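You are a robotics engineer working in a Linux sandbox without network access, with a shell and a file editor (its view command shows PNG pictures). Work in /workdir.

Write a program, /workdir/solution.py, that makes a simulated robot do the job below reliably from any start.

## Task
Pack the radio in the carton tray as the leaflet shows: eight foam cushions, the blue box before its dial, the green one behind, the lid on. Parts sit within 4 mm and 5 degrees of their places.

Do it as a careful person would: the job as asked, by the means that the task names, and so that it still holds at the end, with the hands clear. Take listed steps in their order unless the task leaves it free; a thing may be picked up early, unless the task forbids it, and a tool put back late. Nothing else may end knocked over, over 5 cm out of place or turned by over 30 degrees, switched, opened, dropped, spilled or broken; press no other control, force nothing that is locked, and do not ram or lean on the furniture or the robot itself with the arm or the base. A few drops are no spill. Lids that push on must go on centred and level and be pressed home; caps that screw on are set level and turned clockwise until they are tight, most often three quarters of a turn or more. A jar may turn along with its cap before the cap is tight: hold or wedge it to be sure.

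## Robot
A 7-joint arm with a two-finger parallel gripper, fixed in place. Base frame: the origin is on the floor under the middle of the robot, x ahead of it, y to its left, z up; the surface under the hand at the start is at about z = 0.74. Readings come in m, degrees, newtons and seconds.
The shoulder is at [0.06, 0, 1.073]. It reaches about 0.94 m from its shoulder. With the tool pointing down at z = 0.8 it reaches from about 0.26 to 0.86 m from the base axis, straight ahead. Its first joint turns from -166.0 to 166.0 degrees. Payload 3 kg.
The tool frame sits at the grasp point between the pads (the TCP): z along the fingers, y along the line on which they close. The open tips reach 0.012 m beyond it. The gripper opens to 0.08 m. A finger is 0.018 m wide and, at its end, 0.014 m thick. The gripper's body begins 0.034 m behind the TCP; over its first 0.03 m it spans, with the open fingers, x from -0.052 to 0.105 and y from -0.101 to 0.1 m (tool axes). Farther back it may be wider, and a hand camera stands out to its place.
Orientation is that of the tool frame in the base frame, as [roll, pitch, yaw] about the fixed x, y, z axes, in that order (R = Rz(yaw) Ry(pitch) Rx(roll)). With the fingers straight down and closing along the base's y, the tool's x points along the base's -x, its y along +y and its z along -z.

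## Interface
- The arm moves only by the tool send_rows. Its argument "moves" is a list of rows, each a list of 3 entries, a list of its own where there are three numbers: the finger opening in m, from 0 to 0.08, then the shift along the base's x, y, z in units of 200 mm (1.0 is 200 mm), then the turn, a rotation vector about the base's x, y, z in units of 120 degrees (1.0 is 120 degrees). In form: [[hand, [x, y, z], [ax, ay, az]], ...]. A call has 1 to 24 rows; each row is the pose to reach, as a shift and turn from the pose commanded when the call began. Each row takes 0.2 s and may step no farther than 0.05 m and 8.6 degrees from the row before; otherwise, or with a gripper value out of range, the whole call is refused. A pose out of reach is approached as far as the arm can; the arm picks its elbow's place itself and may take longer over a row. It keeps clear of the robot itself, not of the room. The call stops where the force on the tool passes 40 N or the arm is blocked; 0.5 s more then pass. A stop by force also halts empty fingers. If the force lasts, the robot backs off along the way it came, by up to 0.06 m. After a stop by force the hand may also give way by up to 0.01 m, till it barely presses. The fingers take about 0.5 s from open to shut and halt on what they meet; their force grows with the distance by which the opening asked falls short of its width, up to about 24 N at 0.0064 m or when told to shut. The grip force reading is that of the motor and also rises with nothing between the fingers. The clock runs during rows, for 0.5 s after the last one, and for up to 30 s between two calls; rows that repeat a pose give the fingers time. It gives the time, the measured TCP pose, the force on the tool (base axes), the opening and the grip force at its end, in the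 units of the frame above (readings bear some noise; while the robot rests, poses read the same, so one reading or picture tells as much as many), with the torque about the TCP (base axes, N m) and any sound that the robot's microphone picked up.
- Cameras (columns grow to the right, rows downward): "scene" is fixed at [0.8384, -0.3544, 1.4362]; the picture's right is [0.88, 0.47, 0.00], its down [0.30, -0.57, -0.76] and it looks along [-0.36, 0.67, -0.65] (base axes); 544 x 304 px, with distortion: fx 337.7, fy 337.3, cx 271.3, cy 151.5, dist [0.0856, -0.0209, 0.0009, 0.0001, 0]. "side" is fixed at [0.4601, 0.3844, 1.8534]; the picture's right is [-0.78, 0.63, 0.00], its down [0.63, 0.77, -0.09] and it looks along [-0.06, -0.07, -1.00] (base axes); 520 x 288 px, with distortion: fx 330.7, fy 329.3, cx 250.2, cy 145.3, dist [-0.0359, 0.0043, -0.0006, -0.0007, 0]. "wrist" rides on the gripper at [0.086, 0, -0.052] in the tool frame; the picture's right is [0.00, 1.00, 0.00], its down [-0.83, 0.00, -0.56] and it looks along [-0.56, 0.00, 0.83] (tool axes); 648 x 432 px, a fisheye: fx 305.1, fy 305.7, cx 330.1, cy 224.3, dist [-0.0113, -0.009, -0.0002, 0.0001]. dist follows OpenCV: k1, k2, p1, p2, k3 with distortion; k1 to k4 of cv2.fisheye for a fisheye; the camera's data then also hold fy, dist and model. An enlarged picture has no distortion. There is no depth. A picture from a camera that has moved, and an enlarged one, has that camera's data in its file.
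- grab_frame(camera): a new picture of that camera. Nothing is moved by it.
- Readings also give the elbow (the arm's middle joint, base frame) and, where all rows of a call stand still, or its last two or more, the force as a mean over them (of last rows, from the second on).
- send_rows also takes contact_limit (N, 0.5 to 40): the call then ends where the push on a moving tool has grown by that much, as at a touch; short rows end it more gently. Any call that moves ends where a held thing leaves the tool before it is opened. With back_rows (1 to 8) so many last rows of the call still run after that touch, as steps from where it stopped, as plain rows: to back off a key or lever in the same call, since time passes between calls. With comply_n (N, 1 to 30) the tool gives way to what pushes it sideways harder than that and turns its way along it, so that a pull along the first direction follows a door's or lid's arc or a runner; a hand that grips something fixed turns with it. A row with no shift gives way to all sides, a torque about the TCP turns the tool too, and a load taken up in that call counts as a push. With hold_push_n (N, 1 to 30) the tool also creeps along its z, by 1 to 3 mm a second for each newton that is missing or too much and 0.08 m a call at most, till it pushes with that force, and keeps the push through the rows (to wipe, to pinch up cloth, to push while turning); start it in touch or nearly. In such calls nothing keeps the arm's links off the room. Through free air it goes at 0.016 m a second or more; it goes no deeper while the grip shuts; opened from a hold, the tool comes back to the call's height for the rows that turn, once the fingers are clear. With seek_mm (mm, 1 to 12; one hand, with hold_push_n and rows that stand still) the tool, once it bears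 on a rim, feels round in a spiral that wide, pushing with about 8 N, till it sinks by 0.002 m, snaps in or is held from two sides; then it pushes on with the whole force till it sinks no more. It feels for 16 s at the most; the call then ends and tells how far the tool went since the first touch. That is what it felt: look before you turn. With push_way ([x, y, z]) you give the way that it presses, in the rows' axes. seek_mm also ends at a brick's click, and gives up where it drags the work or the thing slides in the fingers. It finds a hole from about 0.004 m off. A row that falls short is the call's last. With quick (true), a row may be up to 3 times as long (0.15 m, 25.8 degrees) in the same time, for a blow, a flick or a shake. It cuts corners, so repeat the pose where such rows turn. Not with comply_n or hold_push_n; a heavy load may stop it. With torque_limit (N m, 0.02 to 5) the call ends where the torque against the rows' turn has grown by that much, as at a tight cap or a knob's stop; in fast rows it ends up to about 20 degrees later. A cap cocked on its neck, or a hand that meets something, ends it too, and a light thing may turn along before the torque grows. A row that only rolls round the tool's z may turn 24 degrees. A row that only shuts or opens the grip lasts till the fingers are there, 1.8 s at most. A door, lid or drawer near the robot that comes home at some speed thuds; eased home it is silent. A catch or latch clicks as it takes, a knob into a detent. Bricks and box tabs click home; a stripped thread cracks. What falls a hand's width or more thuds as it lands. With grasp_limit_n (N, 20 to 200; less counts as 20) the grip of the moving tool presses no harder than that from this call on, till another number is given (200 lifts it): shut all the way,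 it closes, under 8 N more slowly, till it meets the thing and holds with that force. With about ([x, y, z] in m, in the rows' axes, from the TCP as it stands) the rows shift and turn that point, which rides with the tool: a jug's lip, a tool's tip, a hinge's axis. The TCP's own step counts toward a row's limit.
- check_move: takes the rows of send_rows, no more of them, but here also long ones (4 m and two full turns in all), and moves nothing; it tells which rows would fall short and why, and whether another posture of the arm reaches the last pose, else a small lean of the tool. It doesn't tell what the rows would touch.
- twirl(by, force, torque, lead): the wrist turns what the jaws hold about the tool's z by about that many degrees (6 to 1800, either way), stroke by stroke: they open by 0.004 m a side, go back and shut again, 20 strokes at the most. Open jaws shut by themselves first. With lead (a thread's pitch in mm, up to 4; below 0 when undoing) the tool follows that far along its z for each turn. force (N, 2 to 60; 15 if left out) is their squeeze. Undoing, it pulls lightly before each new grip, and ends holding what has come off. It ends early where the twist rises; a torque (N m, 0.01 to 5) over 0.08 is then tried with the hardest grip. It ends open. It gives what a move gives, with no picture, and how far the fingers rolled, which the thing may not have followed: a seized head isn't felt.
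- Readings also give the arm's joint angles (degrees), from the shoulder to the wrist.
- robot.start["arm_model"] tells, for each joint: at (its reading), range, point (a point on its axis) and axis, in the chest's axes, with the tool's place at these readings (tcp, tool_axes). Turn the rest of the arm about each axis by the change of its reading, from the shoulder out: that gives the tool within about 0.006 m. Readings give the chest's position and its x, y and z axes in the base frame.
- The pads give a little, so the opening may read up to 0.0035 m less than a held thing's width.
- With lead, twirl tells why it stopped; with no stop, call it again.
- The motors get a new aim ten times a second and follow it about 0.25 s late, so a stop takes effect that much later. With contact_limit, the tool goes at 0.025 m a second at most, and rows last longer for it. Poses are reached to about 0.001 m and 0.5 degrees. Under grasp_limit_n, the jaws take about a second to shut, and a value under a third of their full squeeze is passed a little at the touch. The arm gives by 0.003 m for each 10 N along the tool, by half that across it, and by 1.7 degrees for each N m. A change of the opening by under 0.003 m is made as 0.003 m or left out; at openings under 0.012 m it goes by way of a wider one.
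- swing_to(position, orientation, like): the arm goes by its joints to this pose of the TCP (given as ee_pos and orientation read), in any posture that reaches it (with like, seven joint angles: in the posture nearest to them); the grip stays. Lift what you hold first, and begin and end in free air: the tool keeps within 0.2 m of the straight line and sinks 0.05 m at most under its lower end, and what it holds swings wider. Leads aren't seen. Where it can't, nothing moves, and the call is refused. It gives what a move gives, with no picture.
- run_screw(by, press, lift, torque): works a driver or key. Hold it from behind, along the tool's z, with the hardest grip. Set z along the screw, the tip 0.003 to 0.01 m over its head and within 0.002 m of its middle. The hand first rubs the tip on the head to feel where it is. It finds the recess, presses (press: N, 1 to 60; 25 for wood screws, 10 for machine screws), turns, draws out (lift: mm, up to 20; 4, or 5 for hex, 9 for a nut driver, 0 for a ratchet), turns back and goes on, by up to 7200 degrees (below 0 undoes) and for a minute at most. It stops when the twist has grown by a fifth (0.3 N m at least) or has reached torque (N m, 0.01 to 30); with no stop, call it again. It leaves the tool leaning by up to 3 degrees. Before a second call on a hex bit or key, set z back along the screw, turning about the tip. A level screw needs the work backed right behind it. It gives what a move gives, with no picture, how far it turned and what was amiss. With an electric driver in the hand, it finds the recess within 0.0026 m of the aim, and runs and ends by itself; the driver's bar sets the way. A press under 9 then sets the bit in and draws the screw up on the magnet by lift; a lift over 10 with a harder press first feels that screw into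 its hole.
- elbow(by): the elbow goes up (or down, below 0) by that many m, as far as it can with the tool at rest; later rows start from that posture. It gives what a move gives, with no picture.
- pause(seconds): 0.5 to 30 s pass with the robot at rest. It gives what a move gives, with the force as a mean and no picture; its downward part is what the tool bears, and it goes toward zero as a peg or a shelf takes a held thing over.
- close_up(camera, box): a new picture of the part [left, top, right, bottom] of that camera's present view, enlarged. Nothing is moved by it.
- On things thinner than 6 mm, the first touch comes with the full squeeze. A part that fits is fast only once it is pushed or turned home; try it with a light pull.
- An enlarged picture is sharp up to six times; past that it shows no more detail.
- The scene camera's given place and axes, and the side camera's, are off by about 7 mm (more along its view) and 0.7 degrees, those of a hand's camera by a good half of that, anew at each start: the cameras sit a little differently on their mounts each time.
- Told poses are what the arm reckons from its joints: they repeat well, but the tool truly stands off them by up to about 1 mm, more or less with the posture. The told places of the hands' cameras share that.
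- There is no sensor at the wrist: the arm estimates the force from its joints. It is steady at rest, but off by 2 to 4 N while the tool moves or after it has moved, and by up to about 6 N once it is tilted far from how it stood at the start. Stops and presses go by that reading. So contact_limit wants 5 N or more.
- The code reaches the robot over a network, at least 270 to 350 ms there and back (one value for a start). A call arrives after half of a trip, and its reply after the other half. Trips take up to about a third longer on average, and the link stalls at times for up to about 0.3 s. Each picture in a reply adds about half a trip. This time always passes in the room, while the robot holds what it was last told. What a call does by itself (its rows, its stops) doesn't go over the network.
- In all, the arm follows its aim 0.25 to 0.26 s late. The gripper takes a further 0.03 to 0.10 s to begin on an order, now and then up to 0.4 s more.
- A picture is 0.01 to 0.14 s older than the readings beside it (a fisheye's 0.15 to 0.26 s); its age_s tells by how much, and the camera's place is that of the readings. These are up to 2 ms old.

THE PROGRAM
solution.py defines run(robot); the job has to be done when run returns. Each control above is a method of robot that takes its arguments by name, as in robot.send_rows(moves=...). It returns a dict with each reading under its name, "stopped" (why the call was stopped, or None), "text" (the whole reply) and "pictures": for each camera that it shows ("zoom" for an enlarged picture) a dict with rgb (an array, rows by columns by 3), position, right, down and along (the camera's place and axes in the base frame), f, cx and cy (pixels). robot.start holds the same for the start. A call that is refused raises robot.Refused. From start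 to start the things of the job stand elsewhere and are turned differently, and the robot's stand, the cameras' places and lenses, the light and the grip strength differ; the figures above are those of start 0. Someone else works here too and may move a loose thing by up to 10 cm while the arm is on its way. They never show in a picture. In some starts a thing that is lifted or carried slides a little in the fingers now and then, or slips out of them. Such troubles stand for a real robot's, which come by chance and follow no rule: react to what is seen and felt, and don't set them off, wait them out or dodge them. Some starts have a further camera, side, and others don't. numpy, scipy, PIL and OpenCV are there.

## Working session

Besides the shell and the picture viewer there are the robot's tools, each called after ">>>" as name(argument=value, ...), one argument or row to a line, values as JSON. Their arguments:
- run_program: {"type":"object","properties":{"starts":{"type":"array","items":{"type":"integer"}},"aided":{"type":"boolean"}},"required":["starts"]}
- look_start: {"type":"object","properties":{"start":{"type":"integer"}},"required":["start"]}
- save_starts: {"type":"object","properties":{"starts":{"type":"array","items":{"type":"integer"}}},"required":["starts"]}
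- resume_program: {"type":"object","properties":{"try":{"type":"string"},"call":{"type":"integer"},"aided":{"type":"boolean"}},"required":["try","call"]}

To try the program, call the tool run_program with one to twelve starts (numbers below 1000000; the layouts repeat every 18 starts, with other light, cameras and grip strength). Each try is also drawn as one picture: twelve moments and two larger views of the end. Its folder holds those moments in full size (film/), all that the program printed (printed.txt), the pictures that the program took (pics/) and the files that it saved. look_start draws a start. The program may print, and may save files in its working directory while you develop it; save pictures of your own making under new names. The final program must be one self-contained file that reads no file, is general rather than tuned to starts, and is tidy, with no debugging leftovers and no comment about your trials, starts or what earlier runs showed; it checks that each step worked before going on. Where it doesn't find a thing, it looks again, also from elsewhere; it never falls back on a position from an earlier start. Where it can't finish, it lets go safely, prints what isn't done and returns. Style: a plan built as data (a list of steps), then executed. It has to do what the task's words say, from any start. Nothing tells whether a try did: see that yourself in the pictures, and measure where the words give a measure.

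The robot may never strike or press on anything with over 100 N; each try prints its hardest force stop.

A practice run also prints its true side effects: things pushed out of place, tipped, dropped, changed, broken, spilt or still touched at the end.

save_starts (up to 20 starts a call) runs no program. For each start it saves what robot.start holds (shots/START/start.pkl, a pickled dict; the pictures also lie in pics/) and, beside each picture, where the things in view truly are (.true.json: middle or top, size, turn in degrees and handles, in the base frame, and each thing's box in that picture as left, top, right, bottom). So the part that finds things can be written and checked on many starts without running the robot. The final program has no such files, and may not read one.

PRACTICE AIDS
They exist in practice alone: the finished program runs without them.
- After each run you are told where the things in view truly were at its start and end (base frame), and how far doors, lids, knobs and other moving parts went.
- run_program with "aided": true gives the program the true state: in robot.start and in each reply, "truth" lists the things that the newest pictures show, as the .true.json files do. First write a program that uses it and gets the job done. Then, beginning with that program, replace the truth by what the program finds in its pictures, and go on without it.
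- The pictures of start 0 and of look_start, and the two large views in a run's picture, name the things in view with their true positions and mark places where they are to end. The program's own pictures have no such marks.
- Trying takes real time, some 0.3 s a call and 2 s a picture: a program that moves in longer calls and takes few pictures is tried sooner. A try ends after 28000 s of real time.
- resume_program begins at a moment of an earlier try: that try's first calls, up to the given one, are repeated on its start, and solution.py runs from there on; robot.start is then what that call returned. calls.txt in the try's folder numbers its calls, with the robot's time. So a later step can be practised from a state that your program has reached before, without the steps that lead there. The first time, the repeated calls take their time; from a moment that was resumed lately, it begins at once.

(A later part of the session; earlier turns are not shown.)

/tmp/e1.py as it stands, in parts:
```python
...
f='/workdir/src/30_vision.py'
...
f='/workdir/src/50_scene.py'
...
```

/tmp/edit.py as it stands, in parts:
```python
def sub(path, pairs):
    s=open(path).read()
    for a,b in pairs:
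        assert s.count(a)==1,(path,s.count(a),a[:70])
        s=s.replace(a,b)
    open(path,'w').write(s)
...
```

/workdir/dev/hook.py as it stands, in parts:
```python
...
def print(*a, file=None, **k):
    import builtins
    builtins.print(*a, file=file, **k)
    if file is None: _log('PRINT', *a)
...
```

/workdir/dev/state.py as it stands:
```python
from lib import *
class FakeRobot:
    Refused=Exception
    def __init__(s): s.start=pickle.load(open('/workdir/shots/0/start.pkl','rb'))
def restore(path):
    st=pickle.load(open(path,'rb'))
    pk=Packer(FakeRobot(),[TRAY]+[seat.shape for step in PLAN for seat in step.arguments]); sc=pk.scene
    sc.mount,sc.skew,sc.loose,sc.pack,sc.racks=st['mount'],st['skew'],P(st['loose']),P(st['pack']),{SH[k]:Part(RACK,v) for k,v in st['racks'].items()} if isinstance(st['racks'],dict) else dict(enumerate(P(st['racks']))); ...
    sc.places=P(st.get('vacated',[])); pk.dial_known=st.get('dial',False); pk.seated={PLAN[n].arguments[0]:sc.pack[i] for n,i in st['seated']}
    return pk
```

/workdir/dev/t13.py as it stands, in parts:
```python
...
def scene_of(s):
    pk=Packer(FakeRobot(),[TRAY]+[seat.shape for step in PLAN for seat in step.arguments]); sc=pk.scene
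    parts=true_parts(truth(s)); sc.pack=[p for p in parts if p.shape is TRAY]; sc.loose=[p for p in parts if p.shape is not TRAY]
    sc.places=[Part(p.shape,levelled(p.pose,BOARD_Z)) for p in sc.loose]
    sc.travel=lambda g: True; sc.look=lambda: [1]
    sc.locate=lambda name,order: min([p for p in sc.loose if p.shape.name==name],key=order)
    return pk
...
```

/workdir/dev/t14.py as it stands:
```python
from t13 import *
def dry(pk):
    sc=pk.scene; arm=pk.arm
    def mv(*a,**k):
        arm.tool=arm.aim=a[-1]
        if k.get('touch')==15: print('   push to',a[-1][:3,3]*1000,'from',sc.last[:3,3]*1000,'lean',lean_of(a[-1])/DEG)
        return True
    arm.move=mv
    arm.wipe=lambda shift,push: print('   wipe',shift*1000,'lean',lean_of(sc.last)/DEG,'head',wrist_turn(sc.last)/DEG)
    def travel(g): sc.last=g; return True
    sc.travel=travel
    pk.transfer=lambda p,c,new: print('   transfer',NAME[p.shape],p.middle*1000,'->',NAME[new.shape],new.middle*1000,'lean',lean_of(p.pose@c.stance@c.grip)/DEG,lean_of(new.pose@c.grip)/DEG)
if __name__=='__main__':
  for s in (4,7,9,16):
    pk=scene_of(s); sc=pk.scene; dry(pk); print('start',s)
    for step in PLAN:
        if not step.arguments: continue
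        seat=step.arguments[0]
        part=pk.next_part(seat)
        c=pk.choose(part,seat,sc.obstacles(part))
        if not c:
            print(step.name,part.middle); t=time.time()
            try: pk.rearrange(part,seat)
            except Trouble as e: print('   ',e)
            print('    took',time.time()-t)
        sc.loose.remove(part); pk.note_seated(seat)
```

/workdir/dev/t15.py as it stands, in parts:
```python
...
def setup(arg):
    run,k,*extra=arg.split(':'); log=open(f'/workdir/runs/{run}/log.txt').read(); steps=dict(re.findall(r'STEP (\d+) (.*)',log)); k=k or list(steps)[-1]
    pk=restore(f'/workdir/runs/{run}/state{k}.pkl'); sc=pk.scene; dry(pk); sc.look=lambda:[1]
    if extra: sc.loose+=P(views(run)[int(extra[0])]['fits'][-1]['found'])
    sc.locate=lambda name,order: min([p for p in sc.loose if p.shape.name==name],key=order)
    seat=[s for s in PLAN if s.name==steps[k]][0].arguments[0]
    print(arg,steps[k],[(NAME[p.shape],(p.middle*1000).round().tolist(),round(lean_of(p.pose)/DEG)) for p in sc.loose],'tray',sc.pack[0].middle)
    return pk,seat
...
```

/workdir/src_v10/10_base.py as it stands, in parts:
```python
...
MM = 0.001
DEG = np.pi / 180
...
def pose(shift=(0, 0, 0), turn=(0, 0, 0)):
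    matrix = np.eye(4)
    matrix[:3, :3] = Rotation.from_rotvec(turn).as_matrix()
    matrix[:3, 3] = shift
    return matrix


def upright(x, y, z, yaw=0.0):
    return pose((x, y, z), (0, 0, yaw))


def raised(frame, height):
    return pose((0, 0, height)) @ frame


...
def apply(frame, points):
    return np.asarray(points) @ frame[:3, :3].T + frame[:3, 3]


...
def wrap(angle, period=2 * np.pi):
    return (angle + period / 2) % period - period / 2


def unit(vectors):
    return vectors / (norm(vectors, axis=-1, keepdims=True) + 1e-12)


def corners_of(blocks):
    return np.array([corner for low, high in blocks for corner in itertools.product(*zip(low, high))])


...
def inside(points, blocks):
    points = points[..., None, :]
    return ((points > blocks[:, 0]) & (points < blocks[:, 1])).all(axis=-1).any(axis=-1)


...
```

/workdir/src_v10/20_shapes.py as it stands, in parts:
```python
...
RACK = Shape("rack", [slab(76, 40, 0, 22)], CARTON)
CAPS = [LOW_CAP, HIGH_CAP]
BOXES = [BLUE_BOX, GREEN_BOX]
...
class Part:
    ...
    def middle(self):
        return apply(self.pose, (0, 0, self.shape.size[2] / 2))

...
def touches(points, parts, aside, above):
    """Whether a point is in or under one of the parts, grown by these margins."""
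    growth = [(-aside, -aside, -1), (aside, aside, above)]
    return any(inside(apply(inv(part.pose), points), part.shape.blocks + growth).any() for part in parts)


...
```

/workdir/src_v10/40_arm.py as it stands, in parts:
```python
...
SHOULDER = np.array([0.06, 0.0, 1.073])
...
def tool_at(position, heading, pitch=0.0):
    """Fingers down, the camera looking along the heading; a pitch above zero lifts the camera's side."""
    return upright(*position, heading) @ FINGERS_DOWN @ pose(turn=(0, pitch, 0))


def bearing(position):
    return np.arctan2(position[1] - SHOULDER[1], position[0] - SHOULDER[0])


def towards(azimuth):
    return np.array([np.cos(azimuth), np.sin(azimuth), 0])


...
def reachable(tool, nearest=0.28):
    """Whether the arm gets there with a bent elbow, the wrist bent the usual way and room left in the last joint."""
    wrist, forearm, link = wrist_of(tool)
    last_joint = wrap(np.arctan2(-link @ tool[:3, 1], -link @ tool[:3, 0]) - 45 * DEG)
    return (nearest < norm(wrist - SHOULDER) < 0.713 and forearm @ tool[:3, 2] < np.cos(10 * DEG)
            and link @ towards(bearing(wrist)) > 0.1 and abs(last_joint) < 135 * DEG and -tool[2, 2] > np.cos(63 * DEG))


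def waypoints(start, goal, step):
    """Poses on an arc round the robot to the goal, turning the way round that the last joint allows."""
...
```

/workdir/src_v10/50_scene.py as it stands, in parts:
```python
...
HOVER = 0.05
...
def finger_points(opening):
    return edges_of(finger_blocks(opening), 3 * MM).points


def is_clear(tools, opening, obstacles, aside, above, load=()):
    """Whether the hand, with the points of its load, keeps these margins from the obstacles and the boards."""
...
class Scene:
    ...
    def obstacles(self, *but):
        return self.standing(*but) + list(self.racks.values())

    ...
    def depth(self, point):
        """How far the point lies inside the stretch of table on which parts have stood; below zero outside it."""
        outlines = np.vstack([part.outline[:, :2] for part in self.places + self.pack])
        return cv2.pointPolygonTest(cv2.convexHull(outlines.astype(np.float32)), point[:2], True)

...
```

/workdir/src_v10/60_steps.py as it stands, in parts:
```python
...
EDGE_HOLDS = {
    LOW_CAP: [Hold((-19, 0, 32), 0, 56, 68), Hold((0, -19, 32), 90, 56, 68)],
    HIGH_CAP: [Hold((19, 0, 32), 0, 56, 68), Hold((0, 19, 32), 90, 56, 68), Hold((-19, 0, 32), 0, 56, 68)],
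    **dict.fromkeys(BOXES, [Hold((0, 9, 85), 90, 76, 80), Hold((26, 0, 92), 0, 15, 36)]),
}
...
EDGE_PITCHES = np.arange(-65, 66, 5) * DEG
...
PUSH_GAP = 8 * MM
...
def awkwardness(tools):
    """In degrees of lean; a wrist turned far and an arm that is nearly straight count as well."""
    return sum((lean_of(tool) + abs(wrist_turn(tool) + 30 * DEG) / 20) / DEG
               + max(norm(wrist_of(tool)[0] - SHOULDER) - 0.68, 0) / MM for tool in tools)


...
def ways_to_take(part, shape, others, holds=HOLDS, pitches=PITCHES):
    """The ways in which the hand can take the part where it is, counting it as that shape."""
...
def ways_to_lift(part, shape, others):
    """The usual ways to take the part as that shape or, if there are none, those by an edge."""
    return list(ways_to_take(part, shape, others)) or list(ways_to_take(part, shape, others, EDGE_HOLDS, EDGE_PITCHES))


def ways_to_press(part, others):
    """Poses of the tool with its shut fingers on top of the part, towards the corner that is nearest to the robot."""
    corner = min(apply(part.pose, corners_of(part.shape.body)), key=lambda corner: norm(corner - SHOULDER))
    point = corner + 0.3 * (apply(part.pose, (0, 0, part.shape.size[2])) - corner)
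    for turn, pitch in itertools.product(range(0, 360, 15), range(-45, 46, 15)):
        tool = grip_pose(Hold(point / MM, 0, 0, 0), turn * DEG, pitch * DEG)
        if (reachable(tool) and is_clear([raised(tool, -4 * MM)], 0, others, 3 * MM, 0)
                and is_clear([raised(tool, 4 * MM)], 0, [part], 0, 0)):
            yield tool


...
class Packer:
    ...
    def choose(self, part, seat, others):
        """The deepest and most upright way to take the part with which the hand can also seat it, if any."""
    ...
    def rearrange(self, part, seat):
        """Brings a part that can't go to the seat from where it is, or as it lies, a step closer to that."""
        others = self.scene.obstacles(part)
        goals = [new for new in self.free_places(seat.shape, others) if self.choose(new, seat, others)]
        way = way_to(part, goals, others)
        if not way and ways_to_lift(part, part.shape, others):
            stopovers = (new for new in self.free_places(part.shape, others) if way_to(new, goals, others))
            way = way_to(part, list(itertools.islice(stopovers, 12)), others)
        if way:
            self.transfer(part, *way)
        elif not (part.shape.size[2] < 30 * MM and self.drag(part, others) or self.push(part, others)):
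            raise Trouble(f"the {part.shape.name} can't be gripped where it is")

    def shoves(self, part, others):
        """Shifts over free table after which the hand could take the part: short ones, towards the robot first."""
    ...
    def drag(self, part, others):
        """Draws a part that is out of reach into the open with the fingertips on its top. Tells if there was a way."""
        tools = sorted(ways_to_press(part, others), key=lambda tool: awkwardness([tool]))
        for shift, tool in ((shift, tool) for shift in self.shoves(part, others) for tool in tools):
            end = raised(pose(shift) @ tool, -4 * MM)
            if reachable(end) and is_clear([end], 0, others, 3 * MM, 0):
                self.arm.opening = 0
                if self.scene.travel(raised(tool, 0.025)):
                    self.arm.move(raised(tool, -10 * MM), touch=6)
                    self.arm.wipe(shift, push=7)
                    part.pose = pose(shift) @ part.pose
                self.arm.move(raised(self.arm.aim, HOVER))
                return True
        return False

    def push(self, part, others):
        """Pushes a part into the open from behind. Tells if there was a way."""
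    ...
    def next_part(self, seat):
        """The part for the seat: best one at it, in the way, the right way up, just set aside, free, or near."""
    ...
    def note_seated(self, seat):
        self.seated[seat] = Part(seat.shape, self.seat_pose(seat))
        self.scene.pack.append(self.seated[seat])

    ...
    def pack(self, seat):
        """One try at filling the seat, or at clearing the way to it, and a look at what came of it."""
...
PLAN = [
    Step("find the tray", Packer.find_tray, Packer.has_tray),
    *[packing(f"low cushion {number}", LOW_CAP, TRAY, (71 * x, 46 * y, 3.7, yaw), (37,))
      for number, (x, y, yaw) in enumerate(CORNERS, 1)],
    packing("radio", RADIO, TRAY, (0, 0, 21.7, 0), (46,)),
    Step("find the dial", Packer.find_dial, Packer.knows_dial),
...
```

```bash
cd /workdir && cat dev/lib.py | head -40; cat dev/t13.py; cat dev/t15.py; grep -l "beside\|random" dev/t*.py; cat dev/t28.py | head -40
```

```text
import sys,pickle,time,glob,json
sys.path.insert(0,'/workdir/dev')
from mont import mont
exec(''.join(open(f).read() for f in sorted(glob.glob('/workdir/src/*.py'))))
np.set_printoptions(precision=2,suppress=True,linewidth=170)
KIND={'shallow carton tray':TRAY,'red table radio':RADIO,'blue lead box':BLUE_BOX,'green aerial box':GREEN_BOX,'carton lid with a handle':LID}
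def true_parts(T):
    out=[]
    for x in T:
        if x['name']=='foam cushion cap':
            if x['tilt']<45: sh,yaw=LOW_CAP,x['yaw']
            else: sh,yaw=HIGH_CAP,x['yaw']+HIGH_OFF
        elif x['name'] in KIND: sh,yaw=KIND[x['name']],x['yaw']
        else: continue
        out.append(Part(sh,upright(x['centre'][0],x['centre'][1],x['foot_top_z'][0],yaw*DEG)))
    return out
HIGH_OFF=45
def draw(view,parts,scale=2,others=None,hand=False):
    im=cv2.resize(view.rgb.clip(0,255).astype(np.uint8)[...,::-1],None,fx=scale,fy=scale,interpolation=cv2.INTER_CUBIC)
    for p in parts:
        s=sights_of([view],[p],[q for q in (others or parts) if q is not p])
        if not s: continue
        s=s[0]; a=s.agreement()
        for u,v in zip(s.pixels,a): cv2.circle(im,tuple(((u+0.5)*scale-0.5).round().astype(int).tolist()),1 if scale<2 else 2,(0,255,0) if v>0.4 else (0,0,255),-1)
    if hand:
        e=edges_of(view.hand,0.002)
        for u in view.project(apply(view.tool,e.points)): cv2.circle(im,tuple(((u+0.5)*scale-0.5).round().astype(int).tolist()),1,(255,255,0),-1)
    return im
def load(s):
    d=pickle.load(open(f'/workdir/runs/008_start{s}/set.pkl','rb'))
    st=d['start']; tool=pose(st['ee_pos'],Rotation.from_euler('xyz',st['orientation'],degrees=True).as_rotvec())
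    return d,inv(tool)@told_pose(d['startcam'])
def diff(a,b,period=2*np.pi):
    return np.r_[(a[:3,3]-b[:3,3])/MM,wrap(yaw_of(a)-yaw_of(b),period)/DEG,lean_of(a)/DEG]
def truth(s):
    t={}
    for c in ('scene','wrist','side'):
        try: L=json.load(open(f'/workdir/shots/{s}/pics/000_{c}.true.json'))['things']
        except FileNotFoundError: continue
        for x in L: t[(x['name'],tuple(x['centre']))]=x
from state import *
def scene_of(s):
    pk=Packer(FakeRobot(),[TRAY]+[seat.shape for step in PLAN for seat in step.arguments]); sc=pk.scene
    parts=true_parts(truth(s)); sc.pack=[p for p in parts if p.shape is TRAY]; sc.loose=[p for p in parts if p.shape is not TRAY]
    sc.places=[Part(p.shape,levelled(p.pose,BOARD_Z)) for p in sc.loose]
    sc.travel=lambda g: True; sc.look=lambda: [1]
    sc.locate=lambda name,order: min([p for p in sc.loose if p.shape.name==name],key=order)
    return pk
if __name__=='__main__':
  for s in range(18):
    pk=scene_of(s); sc=pk.scene; out=[f'{len(sc.loose)} tray r={norm(sc.pack[0].middle[:2]-SHOULDER[:2]):.2f}']
    tray=sc.pack[0]
    out.append('st%d'%len([v for turn,d,p in STATIONS for v in sc.look_at(tray.middle,d,[bearing(tray.middle)+turn*DEG],[p])]))
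    for step in PLAN:
        if not step.arguments: continue
        seat=step.arguments[0]
        try: part=pk.next_part(seat)
        except ValueError: out.append('?'); continue
        nv=len(sc.look_round(part.middle,0.12+norm(part.shape.size),yaw_of(part.pose)+45*DEG))
        middle=np.mean([p.middle for p in sc.pack],axis=0)
        nv2=len(sc.look_round(middle,0.28,yaw_of(sc.pack[0].pose)+45*DEG,(-10,-20,0,-30)))
        c=pk.choose(part,seat,sc.obstacles(part))
        out.append(f"{step.name[:2]}{'' if nv==2 and nv2==2 else f'(v{nv}{nv2})'}{'X' if not c else round(lean_of(part.pose@c.stance@c.grip)/DEG)}")
        sc.loose.remove(part); pk.note_seated(seat)
    print(s,' '.join(out),flush=True)
from t14 import *
import re
def setup(arg):
    run,k,*extra=arg.split(':'); log=open(f'/workdir/runs/{run}/log.txt').read(); steps=dict(re.findall(r'STEP (\d+) (.*)',log)); k=k or list(steps)[-1]
    pk=restore(f'/workdir/runs/{run}/state{k}.pkl'); sc=pk.scene; dry(pk); sc.look=lambda:[1]
    if extra: sc.loose+=P(views(run)[int(extra[0])]['fits'][-1]['found'])
    sc.locate=lambda name,order: min([p for p in sc.loose if p.shape.name==name],key=order)
    seat=[s for s in PLAN if s.name==steps[k]][0].arguments[0]
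    print(arg,steps[k],[(NAME[p.shape],(p.middle*1000).round().tolist(),round(lean_of(p.pose)/DEG)) for p in sc.loose],'tray',sc.pack[0].middle)
    return pk,seat
if __name__=='__main__':
  for arg in sys.argv[1:]:
    pk,seat=setup(arg); sc=pk.scene
    try: part=pk.next_part(seat)
    except ValueError: continue
    c=pk.choose(part,seat,sc.obstacles(part)); t=time.time()
    print('  part',NAME[part.shape],part.middle,apply(inv(sc.pack[0].pose),part.middle)*1000,c and c.hold)
    if not c:
        try: pk.rearrange(part,seat)
        except Trouble as e: print('   ',e)
    print('    took',time.time()-t)
dev/t18.py
dev/t19.py
dev/t23.py
dev/t24.py
dev/t25.py
import re,glob,numpy as np,ast
rows=[]
for f in sorted(glob.glob('/workdir/runs/0[3-9][0-9]_*/log.txt')):
    L=open(f).read().split('\n'); step=''
    for i,l in enumerate(L):
        if 'STEP' in l: step=l.split(' ',4)[-1]
        if 'left the tool' in l and ('MEDDLE' in l or re.search(r'w 0.0( |$)',l) or re.search(r'w 0.00[0-3]',l)) and 'cushion' in step:
            near=next((m for m in L[i:i+400] if 'NEAR' in m),None); j=L.index(near) if near else i
            if not near: continue
            p=np.array(re.search(r'NEAR \[(.*?)\]',near)[1].split(),float)
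            d=[m for m in L[i:j] if re.search(r'discover \d',m)]
            last=ast.literal_eval(re.search(r'\[\(.*\)\]',d[-1])[0])[-1] if d and '[(' in d[-1] else None
            rows.append(('forced' if 'MEDDLE' in l else 'REAL',step.split()[0],int(p[2]),int(np.hypot(*(np.array(last[1][:2])-p[:2]))) if last and 'missing {}' in d[-1] else -1,last and last[0],last and last[2],f.split('/')[3][:3]+'s'+f.split('/')[3][9:]))
for k in sorted({r[:2] for r in rows}): print(k,' '.join(f'z{r[2]}:{r[3]}mm/{r[4][0] if r[4] else r[4]}{r[5]}'+(f'({r[6]})' if k[0]=='REAL' else '') for r in rows if r[:2]==k))
```

```bash
cd /workdir && cat dev/t14.py; for n in 23 24 25; do echo "#### $n"; cat dev/t$n.py; done
```

```text
from t13 import *
def dry(pk):
    sc=pk.scene; arm=pk.arm
    def mv(*a,**k):
        arm.tool=arm.aim=a[-1]
        if k.get('touch')==15: print('   push to',a[-1][:3,3]*1000,'from',sc.last[:3,3]*1000,'lean',lean_of(a[-1])/DEG)
        return True
    arm.move=mv
    arm.wipe=lambda shift,push: print('   wipe',shift*1000,'lean',lean_of(sc.last)/DEG,'head',wrist_turn(sc.last)/DEG)
    def travel(g): sc.last=g; return True
    sc.travel=travel
    pk.transfer=lambda p,c,new: print('   transfer',NAME[p.shape],p.middle*1000,'->',NAME[new.shape],new.middle*1000,'lean',lean_of(p.pose@c.stance@c.grip)/DEG,lean_of(new.pose@c.grip)/DEG)
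if __name__=='__main__':
  for s in (4,7,9,16):
    pk=scene_of(s); sc=pk.scene; dry(pk); print('start',s)
    for step in PLAN:
        if not step.arguments: continue
        seat=step.arguments[0]
        part=pk.next_part(seat)
        c=pk.choose(part,seat,sc.obstacles(part))
        if not c:
            print(step.name,part.middle); t=time.time()
            try: pk.rearrange(part,seat)
            except Trouble as e: print('   ',e)
            print('    took',time.time()-t)
        sc.loose.remove(part); pk.note_seated(seat)
#### 23
# Monte Carlo: a box lands near its path; is there a plan?
from t14 import *
import io,contextlib
rng=np.random.default_rng(int(sys.argv[1])); res=Counter(); t0=time.time()
while time.time()-t0<float(sys.argv[2]):
    s=rng.integers(18); pk=scene_of(s); sc=pk.scene; dry(pk)
    if len(sc.loose)<12: continue
    steps=[st for st in PLAN if st.arguments]; k=rng.choice([5,6])
    for st in steps[:k+1]:
        seat=st.arguments[0]; part=pk.next_part(seat); sc.loose.remove(part)
        if part.shape in BOXES: sc.racks[part.shape]=Part(RACK,raised(part.pose,-2*MM))
        if st is not steps[k]: pk.note_seated(seat)
    u=rng.random(); xy=(1-u)*part.middle[:2]+u*pk.seat_pose(seat)[:2,3]+rng.normal(size=2)*0.06
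    kind=rng.choice([0,1],p=[.8,.2]); new=Part((BLUE_LYING if k==5 else GREEN_LYING)[kind],upright(*xy,rng.choice([.74,.749]),rng.random()*7))
    if touches(new.outline,sc.obstacles(),0,0) or sc.is_on_pack(new) or sc.depth(new.middle)<-0.03: continue
    sc.loose.append(new); hist=[]; t=time.time()
    def transfer(p,c,to): sc.loose.remove(p); sc.loose.append(to); print('transfer:'+NAME[to.shape][-4:])
    pk.transfer=transfer
    for i in range(5):
        new=sc.loose[-1]; o=sc.obstacles(new); f=io.StringIO()
        if pk.choose(new,seat,o): hist.append('direct'); break
        try:
            with contextlib.redirect_stdout(f): pk.rearrange(new,seat)
            hist.append(f.getvalue().split()[0])
        except Trouble: hist.append('NONE'); break
    res[kind,' '.join(hist)]+=1
    if hist[-1]!='direct' or len(hist)>3: print(hist,s,steps[k].name,kind,'r=%.2f'%norm(xy-SHOULDER[:2]),'rel tray',(apply(inv(sc.pack[0].pose),new.middle)*1000).round()[:2],'nearest',min((round(norm(p.middle[:2]-xy)*1000),NAME[p.shape]) for p in o),'%.0fs'%(time.time()-t),flush=True)
for x in sorted(res.items()): print(x)
#### 24
# find_pack from a wrong place
from state import *
rng=np.random.default_rng(int(sys.argv[1])); t0=time.time()
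pk=Packer(FakeRobot(),[TRAY]); sc=pk.scene
def trial(V,pack,loose,tag,move=None):
    true=pack[0].pose.copy()
    if move is None:
        d=rng.uniform(0.03,0.1)*towards(rng.random()*7); a=rng.uniform(-25,25)
        move=pose(d)@true@upright(0,0,0,a*DEG)@inv(true)
    sc.pack=moved(pack,move); sc.loose=loose; t=time.time(); off=diff(sc.pack[0].pose,true)
    sc.find_pack(V); e=diff(sc.pack[0].pose,true)
    print(tag,len(pack),'off',off[[0,1,3]].round(),'->',e[[0,1,3]].round(1),'%.2f'%judge(V,sc.pack,loose).score,'%.0fs'%(time.time()-t),'OK' if norm(e[:2])<2 else 'BAD',flush=True)
if sys.argv[1]=='1':
    R=views('039_start60')
    for n in (44,66):
        f=[f for f in R[n]['fits'] if f['who']=='see_group'][0]; V=[mkview(R[k]) for k in f['views']]
        trial(V,P(f['parts']),P(f['others']),f's60 v{n}',np.eye(4)); print('   truth',[(x['centre'],x['yaw']) for x in R[n]['truth'] if 'tray' in x['name']],sc.pack[0].middle*1000,yaw_of(sc.pack[0].pose)/DEG)
while time.time()-t0<float(sys.argv[2]):
    run=rng.choice(glob.glob('/workdir/runs/031_*')); R=views(run)
    F=[f for r in R.values() for f in r['fits'] if f['who']=='see_group' and len(f['views'])==2 and f['parts'][0][0]=='tray']
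    f=F[rng.integers(len(F))]
    trial([mkview(R[k]) for k in f['views']],P(f['found']),P(f['others']),run[-7:])
#### 25
from state import *
for run,ns in (('039_start60',(44,66)),):
  R=views(run)
  for n in ns:
    f=[f for f in R[n]['fits'] if f['who']=='see_group'][0]; V=[mkview(R[k]) for k in f['views']]; pack=P(f['parts']); loose=P(f['others'])
    fits=[fit(V,moved(pack,pose(s)),loose,WIDELY) for s in itertools.product(*[np.linspace(-0.09, 0.09, 5)] * 2, [0])]
    for r in sorted(fits,key=lambda f:-f.edges)[:7]:
        g=fit(V,r.parts,loose,ROUGHLY); print(run,n,round(r.edges,2),round(g.edges,2),g.count,diff(g.parts[0].pose,pack[0].pose)[[0,1,3]].round())
rng=np.random.default_rng(0)
for i in range(5):
    run=rng.choice(glob.glob('/workdir/runs/031_*')); R=views(run)
    F=[f for r in R.values() for f in r['fits'] if f['who']=='see_group' and len(f['views'])==2 and f['parts'][0][0]=='tray']
    f=F[rng.integers(len(F))]; V=[mkview(R[k]) for k in f['views']]; pack=P(f['found']); loose=P(f['others'])
    fits=[fit(V,moved(pack,pose(np.add(s,(.02,.02,0)))),loose,WIDELY) for s in itertools.product(*[np.linspace(-0.09, 0.09, 5)] * 2, [0])]
    print(len(pack),[(round(r.edges,2),round(norm(r.parts[0].middle-pack[0].middle)*1000)) for r in sorted(fits,key=lambda f:-f.edges)[:8]])
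```

```bash
cd /workdir/dev && cat > t31.py <<'EOF'
# Monte Carlo: a cushion lands beside the pack; is there a plan?
from t14 import *
import io,contextlib
rng=np.random.default_rng(int(sys.argv[1])); res=Counter(); N=int(sys.argv[2]); n=0
while n<N:
    s=rng.integers(18); pk=scene_of(s); sc=pk.scene; dry(pk)
    if len(sc.loose)<12: continue
    steps=[st for st in PLAN if st.arguments]; k=rng.choice([3,10,10,10])
    for st in steps[:k+1]:
        seat=st.arguments[0]; part=pk.next_part(seat); sc.loose.remove(part)
        if part.shape in BOXES: sc.racks[part.shape]=Part(RACK,raised(part.pose,-2*MM))
        if st is not steps[k]: pk.note_seated(seat)
    way=towards(bearing(part.middle)*0+np.arctan2(*(part.middle-sc.pack[0].middle)[1::-1])+rng.normal()*1.0)
    shape=CAPS[rng.integers(2)]; yaw=rng.random()*7; gap=rng.uniform(0,0.03)
    for d in np.arange(0.08,0.3,0.001):
        new=Part(shape,upright(*(sc.pack[0].middle+d*way)[:2],.74,yaw))
        if not touches(new.outline,sc.pack,gap,0): break
    if touches(new.outline,sc.obstacles(),0,0): continue
    n+=1; sc.loose.append(new); hist=[]; t=time.time(); first=new.middle.copy()
    def transfer(p,c,to): sc.loose.remove(p); sc.loose.append(to); print('transfer')
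    pk.transfer=transfer
    for i in range(5):
        new=sc.loose[-1]; o=sc.obstacles(new); f=io.StringIO()
        if pk.choose(new,seat,o): hist.append('direct'); break
        try:
            with contextlib.redirect_stdout(f): pk.rearrange(new,seat)
            hist.append(f.getvalue().split()[0])
        except Trouble: hist.append('NONE'); break
    res[int(k),' '.join(hist)]+=1
    if hist[-1]!='direct' or len(hist)>3: print(n,hist,s,k,NAME[shape],'gap %.0f'%(gap*1000),'side %.0f'%(wrap(np.arctan2(way[1],way[0])-bearing(sc.pack[0].middle))/DEG),'r=%.2f'%norm(first[:2]-SHOULDER[:2]),'depth %.0f'%(sc.depth(first)*1000),'%.0fs'%(time.time()-t),flush=True)
for x in sorted(res.items()): print(x)
EOF
export OMP_NUM_THREADS=1; (timeout 560 python t31.py 1 30 > /tmp/mc1.txt 2>&1 &) ; timeout 560 python t31.py 2 30 > /tmp/mc2.txt 2>&1; sleep 5; cat /tmp/mc1.txt /tmp/mc2.txt
```

```text
15 ['NONE'] 4 10 high gap 19 side 40 r=0.86 depth -59 16s
16 ['NONE'] 5 10 high gap 14 side 22 r=0.71 depth -27 17s
18 ['NONE'] 10 10 high gap 20 side 22 r=0.80 depth -42 19s
22 ['NONE'] 7 10 low gap 11 side -23 r=0.83 depth 9 16s
((3, 'direct'), 4)
((3, 'transfer direct'), 1)
((3, 'transfer transfer direct'), 5)
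((10, 'NONE'), 4)
((10, 'direct'), 5)
((10, 'push transfer direct'), 1)
((10, 'transfer direct'), 7)
((10, 'transfer transfer direct'), 3)
7 ['NONE'] 10 10 low gap 27 side 8 r=0.83 depth -51 18s
10 ['NONE'] 15 10 high gap 21 side 48 r=0.77 depth 29 18s
12 ['NONE'] 3 10 high gap 25 side 11 r=0.82 depth -46 18s
13 ['NONE'] 7 10 high gap 12 side 163 r=0.54 depth 37 19s
17 ['NONE'] 14 10 high gap 29 side 61 r=0.74 depth -28 21s
20 ['NONE'] 14 10 low gap 2 side 52 r=0.74 depth -33 19s
21 ['NONE'] 9 10 low gap 12 side 56 r=0.76 depth 28 19s
```

```bash
cd /workdir/dev && cat > t32.py <<'EOF'
# collect hard cases: cushion beside the nearly full pack without a way to lift it
from t14 import *
def case(seed):
    rng=np.random.default_rng(seed)
    while True:
        s=rng.integers(18); pk=scene_of(s); sc=pk.scene; dry(pk)
        if len(sc.loose)<12: continue
        steps=[st for st in PLAN if st.arguments]; k=10
        for st in steps[:k+1]:
            seat=st.arguments[0]; part=min([p for p in sc.loose if p.shape is seat.shape],key=lambda p:norm(p.middle-sc.pack[0].middle)); sc.loose.remove(part)
            if part.shape in BOXES: sc.racks[part.shape]=Part(RACK,raised(part.pose,-2*MM))
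            if st is not steps[k]: pk.note_seated(seat)
        way=towards(np.arctan2(*(part.middle-sc.pack[0].middle)[1::-1])+rng.normal()*1.0)
        shape=CAPS[rng.integers(2)]; yaw=rng.random()*7; gap=rng.uniform(0,0.03)
        for d in np.arange(0.08,0.3,0.001):
            new=Part(shape,upright(*(sc.pack[0].middle+d*way)[:2],.74,yaw))
            if not touches(new.outline,sc.pack,gap,0): break
        if touches(new.outline,sc.obstacles(),0,0): continue
        sc.loose.append(new)
        return pk,seat,new,f"seed {seed} s{s} {NAME[shape]} gap {gap*1000:.0f} side {wrap(np.arctan2(way[1],way[0])-bearing(sc.pack[0].middle))/DEG:.0f} r={norm(new.middle[:2]-SHOULDER[:2]):.2f} depth {sc.depth(new.middle)*1000:.0f}"
if __name__=='__main__':
    for seed in range(int(sys.argv[1]),int(sys.argv[2])):
        pk,seat,new,tag=case(seed); o=pk.scene.obstacles(new)
        if not any(ways_to_take(new,new.shape,o)) and not any(ways_to_take(new,new.shape,o,EDGE_HOLDS,EDGE_PITCHES)): print(tag,flush=True)
EOF
export OMP_NUM_THREADS=1; (timeout 560 python t32.py 0 60 > /tmp/mc1.txt 2>&1 &) ; timeout 560 python t32.py 60 120 > /tmp/mc2.txt 2>&1; sleep 8; cat /tmp/mc1.txt /tmp/mc2.txt
```

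```text
seed 14 s2 high gap 26 side 55 r=0.81 depth -36
seed 18 s16 low gap 2 side 39 r=0.81 depth 1
seed 22 s13 low gap 20 side 34 r=0.74 depth -34
seed 34 s1 low gap 20 side 20 r=0.75 depth 20
seed 40 s10 high gap 2 side 45 r=0.75 depth 5
seed 42 s1 high gap 21 side 32 r=0.74 depth 33
seed 48 s2 low gap 21 side -171 r=0.57 depth 107
seed 55 s17 high gap 7 side -75 r=0.72 depth 76
seed 62 s8 high gap 9 side 22 r=0.72 depth -31
seed 93 s17 high gap 13 side 49 r=0.76 depth 22
seed 101 s5 high gap 18 side -0 r=0.76 depth -50
seed 103 s9 low gap 26 side 31 r=0.80 depth 4
```

```bash
cd /workdir/dev && cat > t33.py <<'EOF'
from t32 import *
import io,contextlib
def solve(seed):
    pk,seat,new,tag=case(seed); sc=pk.scene; hist=[]; t=time.time(); lifts=len(ways_to_lift(new,new.shape,sc.obstacles(new)))
    def transfer(p,c,to): sc.loose.remove(p); sc.loose.append(to); print('transfer')
    pk.transfer=transfer
    for i in range(5):
        new=sc.loose[-1]; o=sc.obstacles(new); f=io.StringIO()
        if pk.choose(new,seat,o): hist.append('direct'); break
        try:
            with contextlib.redirect_stdout(f): pk.rearrange(new,seat)
            hist.append(f.getvalue().split()[0])
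        except Trouble: hist.append('NONE'); break
    return tag,lifts,hist,round(time.time()-t)
if __name__=='__main__':
    for seed in eval(sys.argv[1]):
        r=solve(seed)
        if len(sys.argv)>2 or r[2][-1]!='direct' or 'push' in r[2]: print(*r,flush=True)
    print('done')
EOF
export OMP_NUM_THREADS=1; (timeout 570 python t33.py "range(0,60)" > /tmp/mc1.txt 2>&1 &) ; timeout 570 python t33.py "range(60,120)" > /tmp/mc2.txt 2>&1; sleep 3; cat /tmp/mc1.txt /tmp/mc2.txt
```

```text
seed 14 s2 high gap 26 side 55 r=0.81 depth -36 0 ['NONE'] 19
seed 18 s16 low gap 2 side 39 r=0.81 depth 1 0 ['NONE'] 16
seed 22 s13 low gap 20 side 34 r=0.74 depth -34 0 ['NONE'] 18
seed 62 s8 high gap 9 side 22 r=0.72 depth -31 0 ['NONE'] 18
seed 93 s17 high gap 13 side 49 r=0.76 depth 22 0 ['NONE'] 18
```

```bash
cd /workdir/dev && cat > t34.py <<'EOF'
from t32 import *
import t15
def push2(part, way, depth, obstacles, turns, leans, asides):
    height = max(part.top - depth, part.outline[:, 2].min() + 4 * MM) + 12 * MM
    for (lean,az), turn, aside in itertools.product(leans, turns, asides):
        tool = tool_at((*(part.middle+aside*MM*np.cross((0,0,1),way))[:2], height), np.arctan2(way[1], way[0]) + turn * DEG)
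        tool[:3, :3] = pose(turn=lean*DEG * towards(bearing(part.middle) +(az- 90) * DEG))[:3, :3] @ tool[:3, :3]
        if not reachable(tool): continue
        fingers = apply(tool, finger_points(0))
        outline = part.outline[part.outline[:, 2] > fingers[:, 2].min() - 4 * MM]
        overlap = np.max(fingers[fingers[:, 2] < part.top] @ way) - np.min(outline @ way)
        tool = pose(-(overlap + PUSH_GAP) * way) @ tool
        if reachable(raised(tool, HOVER)) and reachable(tool) and is_clear([tool], 0, obstacles, 2 * MM, 2 * MM):
            yield tool,(lean,az,turn,aside)
def study(pk,part,tag):
    sc=pk.scene; o=sc.obstacles(part); t=time.time()
    sh={}
    for s in pk.shoves(part,o): sh.setdefault(round(wrap(np.arctan2(s[1],s[0])-bearing(part.middle))/DEG),s)
    print(tag,'shoves',{k:round(norm(v)*100) for k,v in sh.items()},round(time.time()-t))
    for k,shift in sh.items():
        ok=[]
        for tool,info in push2(part,unit(shift),0.036,[part,*o],range(0,360,45),[(0,0)]+[(l,a) for l in (15,30,45) for a in (0,45,-45,90,-90,135,-135,180)],(0,-15,15)):
            end=pose(shift+PUSH_GAP*unit(shift))@tool
            if reachable(end) and is_clear(waypoints(tool,end,0.02),0,o,3*MM,2*MM): ok.append(info)
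        if ok: print('    ',k,len(ok),sorted(ok,key=lambda i:(abs(i[3]),i[0]))[:5],flush=True)
for a in sys.argv[1:]:
    if a=='x':
        pk,seat=t15.setup('084_start2002:'); part=pk.next_part(seat); study(pk,part,'2002')
    else:
        pk,seat,part,tag=case(int(a)); study(pk,part,tag)
EOF
export OMP_NUM_THREADS=1; (timeout 570 python t34.py x 14 18 22 34 40 42 > /tmp/mc1.txt 2>&1 &) ; timeout 570 python t34.py 48 55 62 93 101 103 > /tmp/mc2.txt 2>&1; sleep 60; cat /tmp/mc1.txt /tmp/mc2.txt | cut -c1-220
```

```text
084_start2002: high cushion 4 [('lid', [861.0, 263.0, 752.0], 0), ('high', [486.0, 588.0, 770.0], 12)] tray [0.58 0.5  0.76]
2002 shoves {120: 10, 105: 10, 90: 10, 75: 10, 60: 10, 45: 10, 150: 14, 135: 14} 1
seed 14 s2 high gap 26 side 55 r=0.81 depth -36 shoves {105: 7, 120: 10, 150: 14, 135: 14} 1
seed 18 s16 low gap 2 side 39 r=0.81 depth 1 shoves {105: 14} 0
seed 22 s13 low gap 20 side 34 r=0.74 depth -34 shoves {120: 14, 105: 14} 1
seed 34 s1 low gap 20 side 20 r=0.75 depth 20 shoves {75: 4, 90: 7, 105: 14, 120: 14} 1
seed 40 s10 high gap 2 side 45 r=0.75 depth 5 shoves {105: 14, 120: 10} 1
seed 42 s1 high gap 21 side 32 r=0.74 depth 33 shoves {75: 7, 105: 10, 90: 10, 120: 14, 60: 4, 45: 4} 2
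seed 48 s2 low gap 21 side -171 r=0.57 depth 107 shoves {-180: 4, 165: 4, -165: 4, 150: 4, -150: 4, 135: 4, -135: 4, 120: 4, -120: 4, 105: 7, -105: 7, -90: 10, -75: 14, -60: 14} 3
     135 1 [(45, 45, 90, 15)]
     120 9 [(0, 0, 270, 0), (15, 45, 270, 0), (15, 90, 270, 0), (0, 0, 270, 15), (15, 45, 270, -15)]
     105 5 [(15, 45, 270, 0), (0, 0, 270, 15), (15, 45, 270, 15), (15, 90, 270, 15), (30, 45, 135, 15)]
     -75 2 [(0, 0, 90, -15), (15, -45, 90, -15)]
     -60 4 [(0, 0, 90, 0), (0, 0, 90, -15), (15, -45, 90, -15), (30, 45, 315, -15)]
seed 55 s17 high gap 7 side -75 r=0.72 depth 76 shoves {-15: 4, 0: 4, 15: 7, -165: 14} 1
seed 62 s8 high gap 9 side 22 r=0.72 depth -31 shoves {} 1
seed 93 s17 high gap 13 side 49 r=0.76 depth 22 shoves {75: 7, 120: 10, 105: 10, 90: 10} 1
seed 101 s5 high gap 18 side -0 r=0.76 depth -50 shoves {-90: 10, 120: 14} 1
seed 103 s9 low gap 26 side 31 r=0.80 depth 4 shoves {120: 14, 105: 14} 1
```

```bash
cd /workdir/dev && cat > t35.py <<'EOF'
from t32 import *
import t15
def study(pk,part,tag):
    sc=pk.scene; o=sc.obstacles(part); t=time.time()
    print(tag,'press',len(list(ways_to_press(part,o))),pk.drag(part,o),round(time.time()-t),flush=True)
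for a in sys.argv[1:]:
    if a=='x':
        pk,seat=t15.setup('084_start2002:'); part=pk.next_part(seat); study(pk,part,'2002')
    else:
        pk,seat,part,tag=case(int(a)); study(pk,part,tag)
EOF
export OMP_NUM_THREADS=1; (timeout 570 python t35.py x 14 18 22 34 40 42 > /tmp/mc1.txt 2>&1 &) ; timeout 570 python t35.py 48 55 62 93 101 103 > /tmp/mc2.txt 2>&1; sleep 20; cat /tmp/mc1.txt /tmp/mc2.txt | cut -c1-220
```

```text
084_start2002: high cushion 4 [('lid', [861.0, 263.0, 752.0], 0), ('high', [486.0, 588.0, 770.0], 12)] tray [0.58 0.5  0.76]
   wipe [-99.46  10.39   0.  ] lean 45.00000000000001 head 36.4069788008591
2002 press 1 True 1
   wipe [-59.08  37.55   0.  ] lean 45.00000000000001 head 62.9383174685219
seed 14 s2 high gap 26 side 55 r=0.81 depth -36 press 2 True 0
seed 18 s16 low gap 2 side 39 r=0.81 depth 1 press 0 False 1
seed 22 s13 low gap 20 side 34 r=0.74 depth -34 press 0 False 1
seed 34 s1 low gap 20 side 20 r=0.75 depth 20 press 0 False 1
seed 40 s10 high gap 2 side 45 r=0.75 depth 5 press 0 False 1
   wipe [-89.39  44.82   0.  ] lean 45.00000000000001 head 25.903419452585858
seed 42 s1 high gap 21 side 32 r=0.74 depth 33 press 1 True 1
   wipe [-34.32 -20.55   0.  ] lean 0.0 head -31.818177209944086
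seed 48 s2 low gap 21 side -171 r=0.57 depth 107 press 19 True 0
   wipe [ -89.2 -107.9    0. ] lean 45.00000000000001 head -110.13650723922349
seed 55 s17 high gap 7 side -75 r=0.72 depth 76 press 1 True 1
seed 62 s8 high gap 9 side 22 r=0.72 depth -31 press 0 False 1
   wipe [-99.41  10.85   0.  ] lean 45.00000000000001 head 36.054684038025535
seed 93 s17 high gap 13 side 49 r=0.76 depth 22 press 1 True 1
seed 101 s5 high gap 18 side -0 r=0.76 depth -50 press 0 False 1
seed 103 s9 low gap 26 side 31 r=0.80 depth 4 press 0 False 1
```

```bash
cd /workdir && python - <<'EOF'
import sys; sys.path.insert(0,'/tmp')
from edit import *
sub('src/60_steps.py',[('''        if way:
            self.transfer(part, *way)
        elif not (part.shape.size[2] < 30 * MM and self.drag(part, others) or self.push(part, others)):
            raise''','''        shifters = (self.drag, self.push) if part.shape.size[2] < 30 * MM else (self.push, self.drag)
        if way:
            self.transfer(part, *way)
        elif not any(shifter(part, others) for shifter in shifters):
            raise''')])
EOF
echo "RESUME='/workdir/runs/084_start2002/state15.pkl'" > dev/x8.py; ./build.sh dev dev/x8.py; sed -n 434,440p runs/084_start2002/log.txt | cut -c1-100; sed -n 335,342p runs/084_start2002/calls.txt | cut -c1-150
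```

```text
1685 solution.py
[338 854s]   v99+100 is_seated highx1 0.78/272 moved [0.2 0.  0.1][-0.  -0.1 -0.2] vs [-0.6  0.3 -0.
[338 854s]   v99+100 is_seated highx1 0.75/220 moved [-0.4 -0.1  0. ][-0.1 -0.  -0.3] vs [-0.3  0.4 
[338 854s] STEP 15 high cushion 4
[342 865s]   v101+102 inspect highx1 0.82/153 moved [-0.4  1.8  0.4][-1.5  0.2  1.7] vs [-0.1  0.2  
[342 865s] CHOOSE high (-70.1, 45.1, 52, 270) None
[342 865s] DRAGGED from high [488.9 588.2 770.4] tilt 14
[342 865s] DRAGGED to False [488.9 588.2 770.4] lean 10
335 848.0 s send_rows
336 848.4 s grab_frame
337 853.5 s send_rows
338 853.9 s grab_frame
339 859.5 s send_rows
340 860.0 s grab_frame
341 865.1 s send_rows
342 865.4 s grab_frame
```

>>> resume_program(
  try="runs/084_start2002",
  call=338,
  aided=true,
)

```text
start 2002: the program ran to its end; ended at 888 s after 8 calls; force stops 0; side effects: none; picture: runs/088_start2002/film.png
truly, at the start (base frame, m): shallow carton tray middle [0.579, 0.498, 0.757], turned -44.0 degrees; foam cushion cap middle [0.188, 0.628, 0.777], turned -41.0 degrees; foam cushion cap middle [0.257, 0.568, 0.777], turned 49.0 degrees; foam cushion cap middle [0.326, 0.507, 0.777], turned 139.0 degrees; foam cushion cap middle [0.392, 0.582, 0.777], turned -131.0 degrees; foam cushion cap middle [0.323, 0.643, 0.777], turned -179.0 degrees; foam cushion cap middle [0.254, 0.703, 0.777], turned -85.0 degrees; foam cushion cap middle [0.389, 0.718, 0.777], turned 7.0 degrees; foam cushion cap middle [0.458, 0.657, 0.777], turned 93.0 degrees; red table radio middle [0.681, 0.18, 0.802], turned 132.0 degrees; blue lead box middle [0.76, 0.109, 0.811], turned 47.0 degrees; green aerial box middle [0.792, 0.079, 0.811], turned 47.0 degrees;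 carton lid with a handle middle [0.859, 0.262, 0.773], turned -26.0 degrees; board for foam cushions middle [0.336, 0.658, 0.744], turned -41.0 degrees
truly, at the end (base frame, m): shallow carton tray middle [0.581, 0.5, 0.757], turned -44.0 degrees; foam cushion cap middle [0.599, 0.418, 0.772], turned 46.0 degrees; foam cushion cap middle [0.498, 0.516, 0.772], turned -44.0 degrees; foam cushion cap middle [0.562, 0.582, 0.772], turned -134.0 degrees; foam cushion cap middle [0.663, 0.483, 0.772], turned 136.0 degrees; foam cushion cap middle [0.498, 0.516, 0.842], turned -44.0 degrees; foam cushion cap middle [0.662, 0.483, 0.842], turned 67.0 degrees; foam cushion cap middle [0.599, 0.419, 0.842], turned 66.0 degrees; foam cushion cap middle [0.489, 0.588, 0.77], turned 139.0 degrees; red table radio middle [0.58, 0.5, 0.815], turned -44.0 degrees; blue lead box middle [0.536, 0.454, 0.804], turned 136.0 degrees; green aerial box middle [0.625, 0.546, 0.804], turned 136.0 degrees; carton lid with a handle middle [0.859, 0.262, 0.773], turned -26.0 degrees; leaflet for the packed radio middle [0.741, 0.691, 0.873], turned -45.0 degrees; board for foam cushions middle [0.336, 0.658, 0.744], turned -41.0 degrees
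Stopped because the cushion can't be gripped where it is. Not done: high cushion 4, lid
```

```bash
cd /workdir && cat runs/088_start2002/log.txt | cut -c1-200; python - <<'EOF'
import sys; sys.path.insert(0,'/tmp')
from edit import *
sub('src/60_steps.py',[('''    """Poses of the tool with its shut fingers on top of the part, towards the corner that is nearest to the robot."""
    corner = min(apply(part.pose, corners_of(part.shape.body)), key=lambda corner: norm(corner - SHOULDER))
    point = corner + 0.3 * (apply(part.pose, (0, 0, part.shape.size[2])) - corner)
    for turn, pitch in itertools.product(range(0, 360, 15), range(-45, 46, 15)):
''','''    """Poses of the tool with its shut fingers on top of the part, towards one of its corners."""
    spots = part.shape.size * [(x, y, 1) for x in (-0.35, 0.35) for y in (-0.35, 0.35)]
    points = apply(part.pose, spots[inside(spots - (0, 0, MM), part.shape.body)])
    for point, turn, pitch in itertools.product(points, range(0, 360, 15), range(-45, 46, 15)):
'''),
('''        tools = sorted(ways_to_press(part, others), key=lambda tool: awkwardness([tool]))
''','''        tools = sorted(ways_to_press(part, others),
                       key=lambda tool: awkwardness([tool]) + norm(tool[:3, 3] - SHOULDER) / MM)
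''')])
EOF
cd dev; export OMP_NUM_THREADS=1; (timeout 570 python t35.py x 14 18 22 34 40 42 > /tmp/mc1.txt 2>&1 &) ; timeout 570 python t35.py 48 55 62 93 101 103 > /tmp/mc2.txt 2>&1; sleep 20; cat /tmp/mc1.txt /tmp/mc2.txt | cut -c1-220
```

```text
[1 0s] STEP 1 high cushion 4
[5 864s]   v2+3 inspect highx1 0.82/152 moved [-0.6  1.8  0.3][-1.7  0.3  1.7] vs [-0.1  0.3  0.3] yaw -39.2 tilt 13.8/100
[5 864s] CHOOSE high (-70.1, 45.1, 52, 270) None
[5 864s] DRAGGED from high [488.9 588.3 770.3] tilt 14
[5 864s] DRAGGED to False [488.9 588.3 770.3] lean 10
[5 864s] DRAGGED from high [488.9 588.3 770.3] tilt 14
[5 864s] DRAGGED to False [488.9 588.3 770.3] lean 10
[5 864s] PRINT Stopped because the cushion can't be gripped where it is. Not done: high cushion 4, lid
[6 886s] SCORE low 1.2/0,0.4/0,0.5/0,1.3/0,72.3/3T100 high 0.2,2.2,1.8 radio 1.0/0 blue  0.8/0 green 1.4/0 lid 379.1/18
[6 886s] END real 47 cpu 22
084_start2002: high cushion 4 [('lid', [861.0, 263.0, 752.0], 0), ('high', [486.0, 588.0, 770.0], 12)] tray [0.58 0.5  0.76]
   wipe [-99.46  10.39   0.  ] lean 45.00000000000001 head 36.4069788008591
2002 press 9 True 1
   wipe [-59.08  37.55   0.  ] lean 45.00000000000001 head 62.9383174685219
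seed 14 s2 high gap 26 side 55 r=0.81 depth -36 press 7 True 1
seed 18 s16 low gap 2 side 39 r=0.81 depth 1 press 0 False 1
   wipe [-135.     37.07    0.  ] lean 29.99999999999999 head 13.58733017790618
seed 22 s13 low gap 20 side 34 r=0.74 depth -34 press 2 True 1
   wipe [-20.82  34.16   0.  ] lean 0.0 head 133.4259871084488
seed 34 s1 low gap 20 side 20 r=0.75 depth 20 press 1 True 1
   wipe [-114.78   80.15    0.  ] lean 29.99999999999999 head 17.932498483811024
seed 40 s10 high gap 2 side 45 r=0.75 depth 5 press 2 True 1
   wipe [-38.5   58.46   0.  ] lean 15.000000000000018 head 24.620841771018426
seed 42 s1 high gap 21 side 32 r=0.74 depth 33 press 4 True 1
   wipe [-34.32 -20.55   0.  ] lean 0.0 head -33.122884366793635
seed 48 s2 low gap 21 side -171 r=0.57 depth 107 press 27 True 1
   wipe [37.49 13.96  0.  ] lean 0.0 head 71.74728746167521
seed 55 s17 high gap 7 side -75 r=0.72 depth 76 press 18 True 1
seed 62 s8 high gap 9 side 22 r=0.72 depth -31 press 4 False 2
   wipe [-99.41  10.85   0.  ] lean 45.00000000000001 head 36.054684038025535
seed 93 s17 high gap 13 side 49 r=0.76 depth 22 press 3 True 1
   wipe [ 52.37 -85.19   0.  ] lean 0.0 head 119.49434473598225
seed 101 s5 high gap 18 side -0 r=0.76 depth -50 press 6 True 1
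seed 103 s9 low gap 26 side 31 r=0.80 depth 4 press 0 False 2
```

```bash
cd /workdir && python - <<'EOF'
import sys; sys.path.insert(0,'/tmp')
from edit import *
sub('src/60_steps.py',[('''            if reachable(end) and is_clear([end], 0, others, 3 * MM, 0):
''','''            if reachable(end) and is_clear(waypoints(tool, end, 0.02), 0, others, 3 * MM, 0):
''')])
EOF
./build.sh dev dev/x8.py
```

```text
1686 solution.py
```

>>> resume_program(
  try="runs/084_start2002",
  call=338,
  aided=true,
)

```text
start 2002: the program ran to its end; ended at 1215 s after 132 calls; force stops 0; side effects: none; picture: runs/089_start2002/film.png
truly, at the start (base frame, m): shallow carton tray middle [0.579, 0.498, 0.757], turned -44.0 degrees; foam cushion cap middle [0.188, 0.628, 0.777], turned -41.0 degrees; foam cushion cap middle [0.257, 0.568, 0.777], turned 49.0 degrees; foam cushion cap middle [0.326, 0.507, 0.777], turned 139.0 degrees; foam cushion cap middle [0.392, 0.582, 0.777], turned -131.0 degrees; foam cushion cap middle [0.323, 0.643, 0.777], turned -179.0 degrees; foam cushion cap middle [0.254, 0.703, 0.777], turned -85.0 degrees; foam cushion cap middle [0.389, 0.718, 0.777], turned 7.0 degrees; foam cushion cap middle [0.458, 0.657, 0.777], turned 93.0 degrees; red table radio middle [0.681, 0.18, 0.802], turned 132.0 degrees; blue lead box middle [0.76, 0.109, 0.811], turned 47.0 degrees; green aerial box middle [0.792, 0.079, 0.811], turned 47.0 degrees; carton lid with a handle middle [0.859, 0.262, 0.773], turned -26.0 degrees; board for foam cushions middle [0.336, 0.658, 0.744], turned -41.0 degrees
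truly, at the end (base frame, m): shallow carton tray middle [0.581, 0.5, 0.757], turned -44.0 degrees; foam cushion cap middle [0.6, 0.418, 0.772], turned 46.0 degrees; foam cushion cap middle [0.498, 0.516, 0.772], turned -44.0 degrees; foam cushion cap middle [0.562, 0.582, 0.772], turned -134.0 degrees; foam cushion cap middle [0.663, 0.483, 0.772], turned 136.0 degrees; foam cushion cap middle [0.499, 0.516, 0.842], turned -44.0 degrees; foam cushion cap middle [0.664, 0.483, 0.842], turned 178.0 degrees; foam cushion cap middle [0.6, 0.418, 0.842], turned 94.0 degrees; foam cushion cap middle [0.563, 0.581, 0.842], turned -134.0 degrees; red table radio middle [0.581, 0.5, 0.815], turned -44.0 degrees; blue lead box middle [0.536, 0.454, 0.804], turned 136.0 degrees; green aerial box middle [0.625, 0.546, 0.804], turned 136.0 degrees; carton lid with a handle middle [0.58, 0.5, 0.872], turned 136.0 degrees; board for foam cushions middle [0.336, 0.658, 0.744], turned -41.0 degrees; leaflet for the packed radio middle [0.741, 0.691, 0.873], turned -45.0 degrees
```

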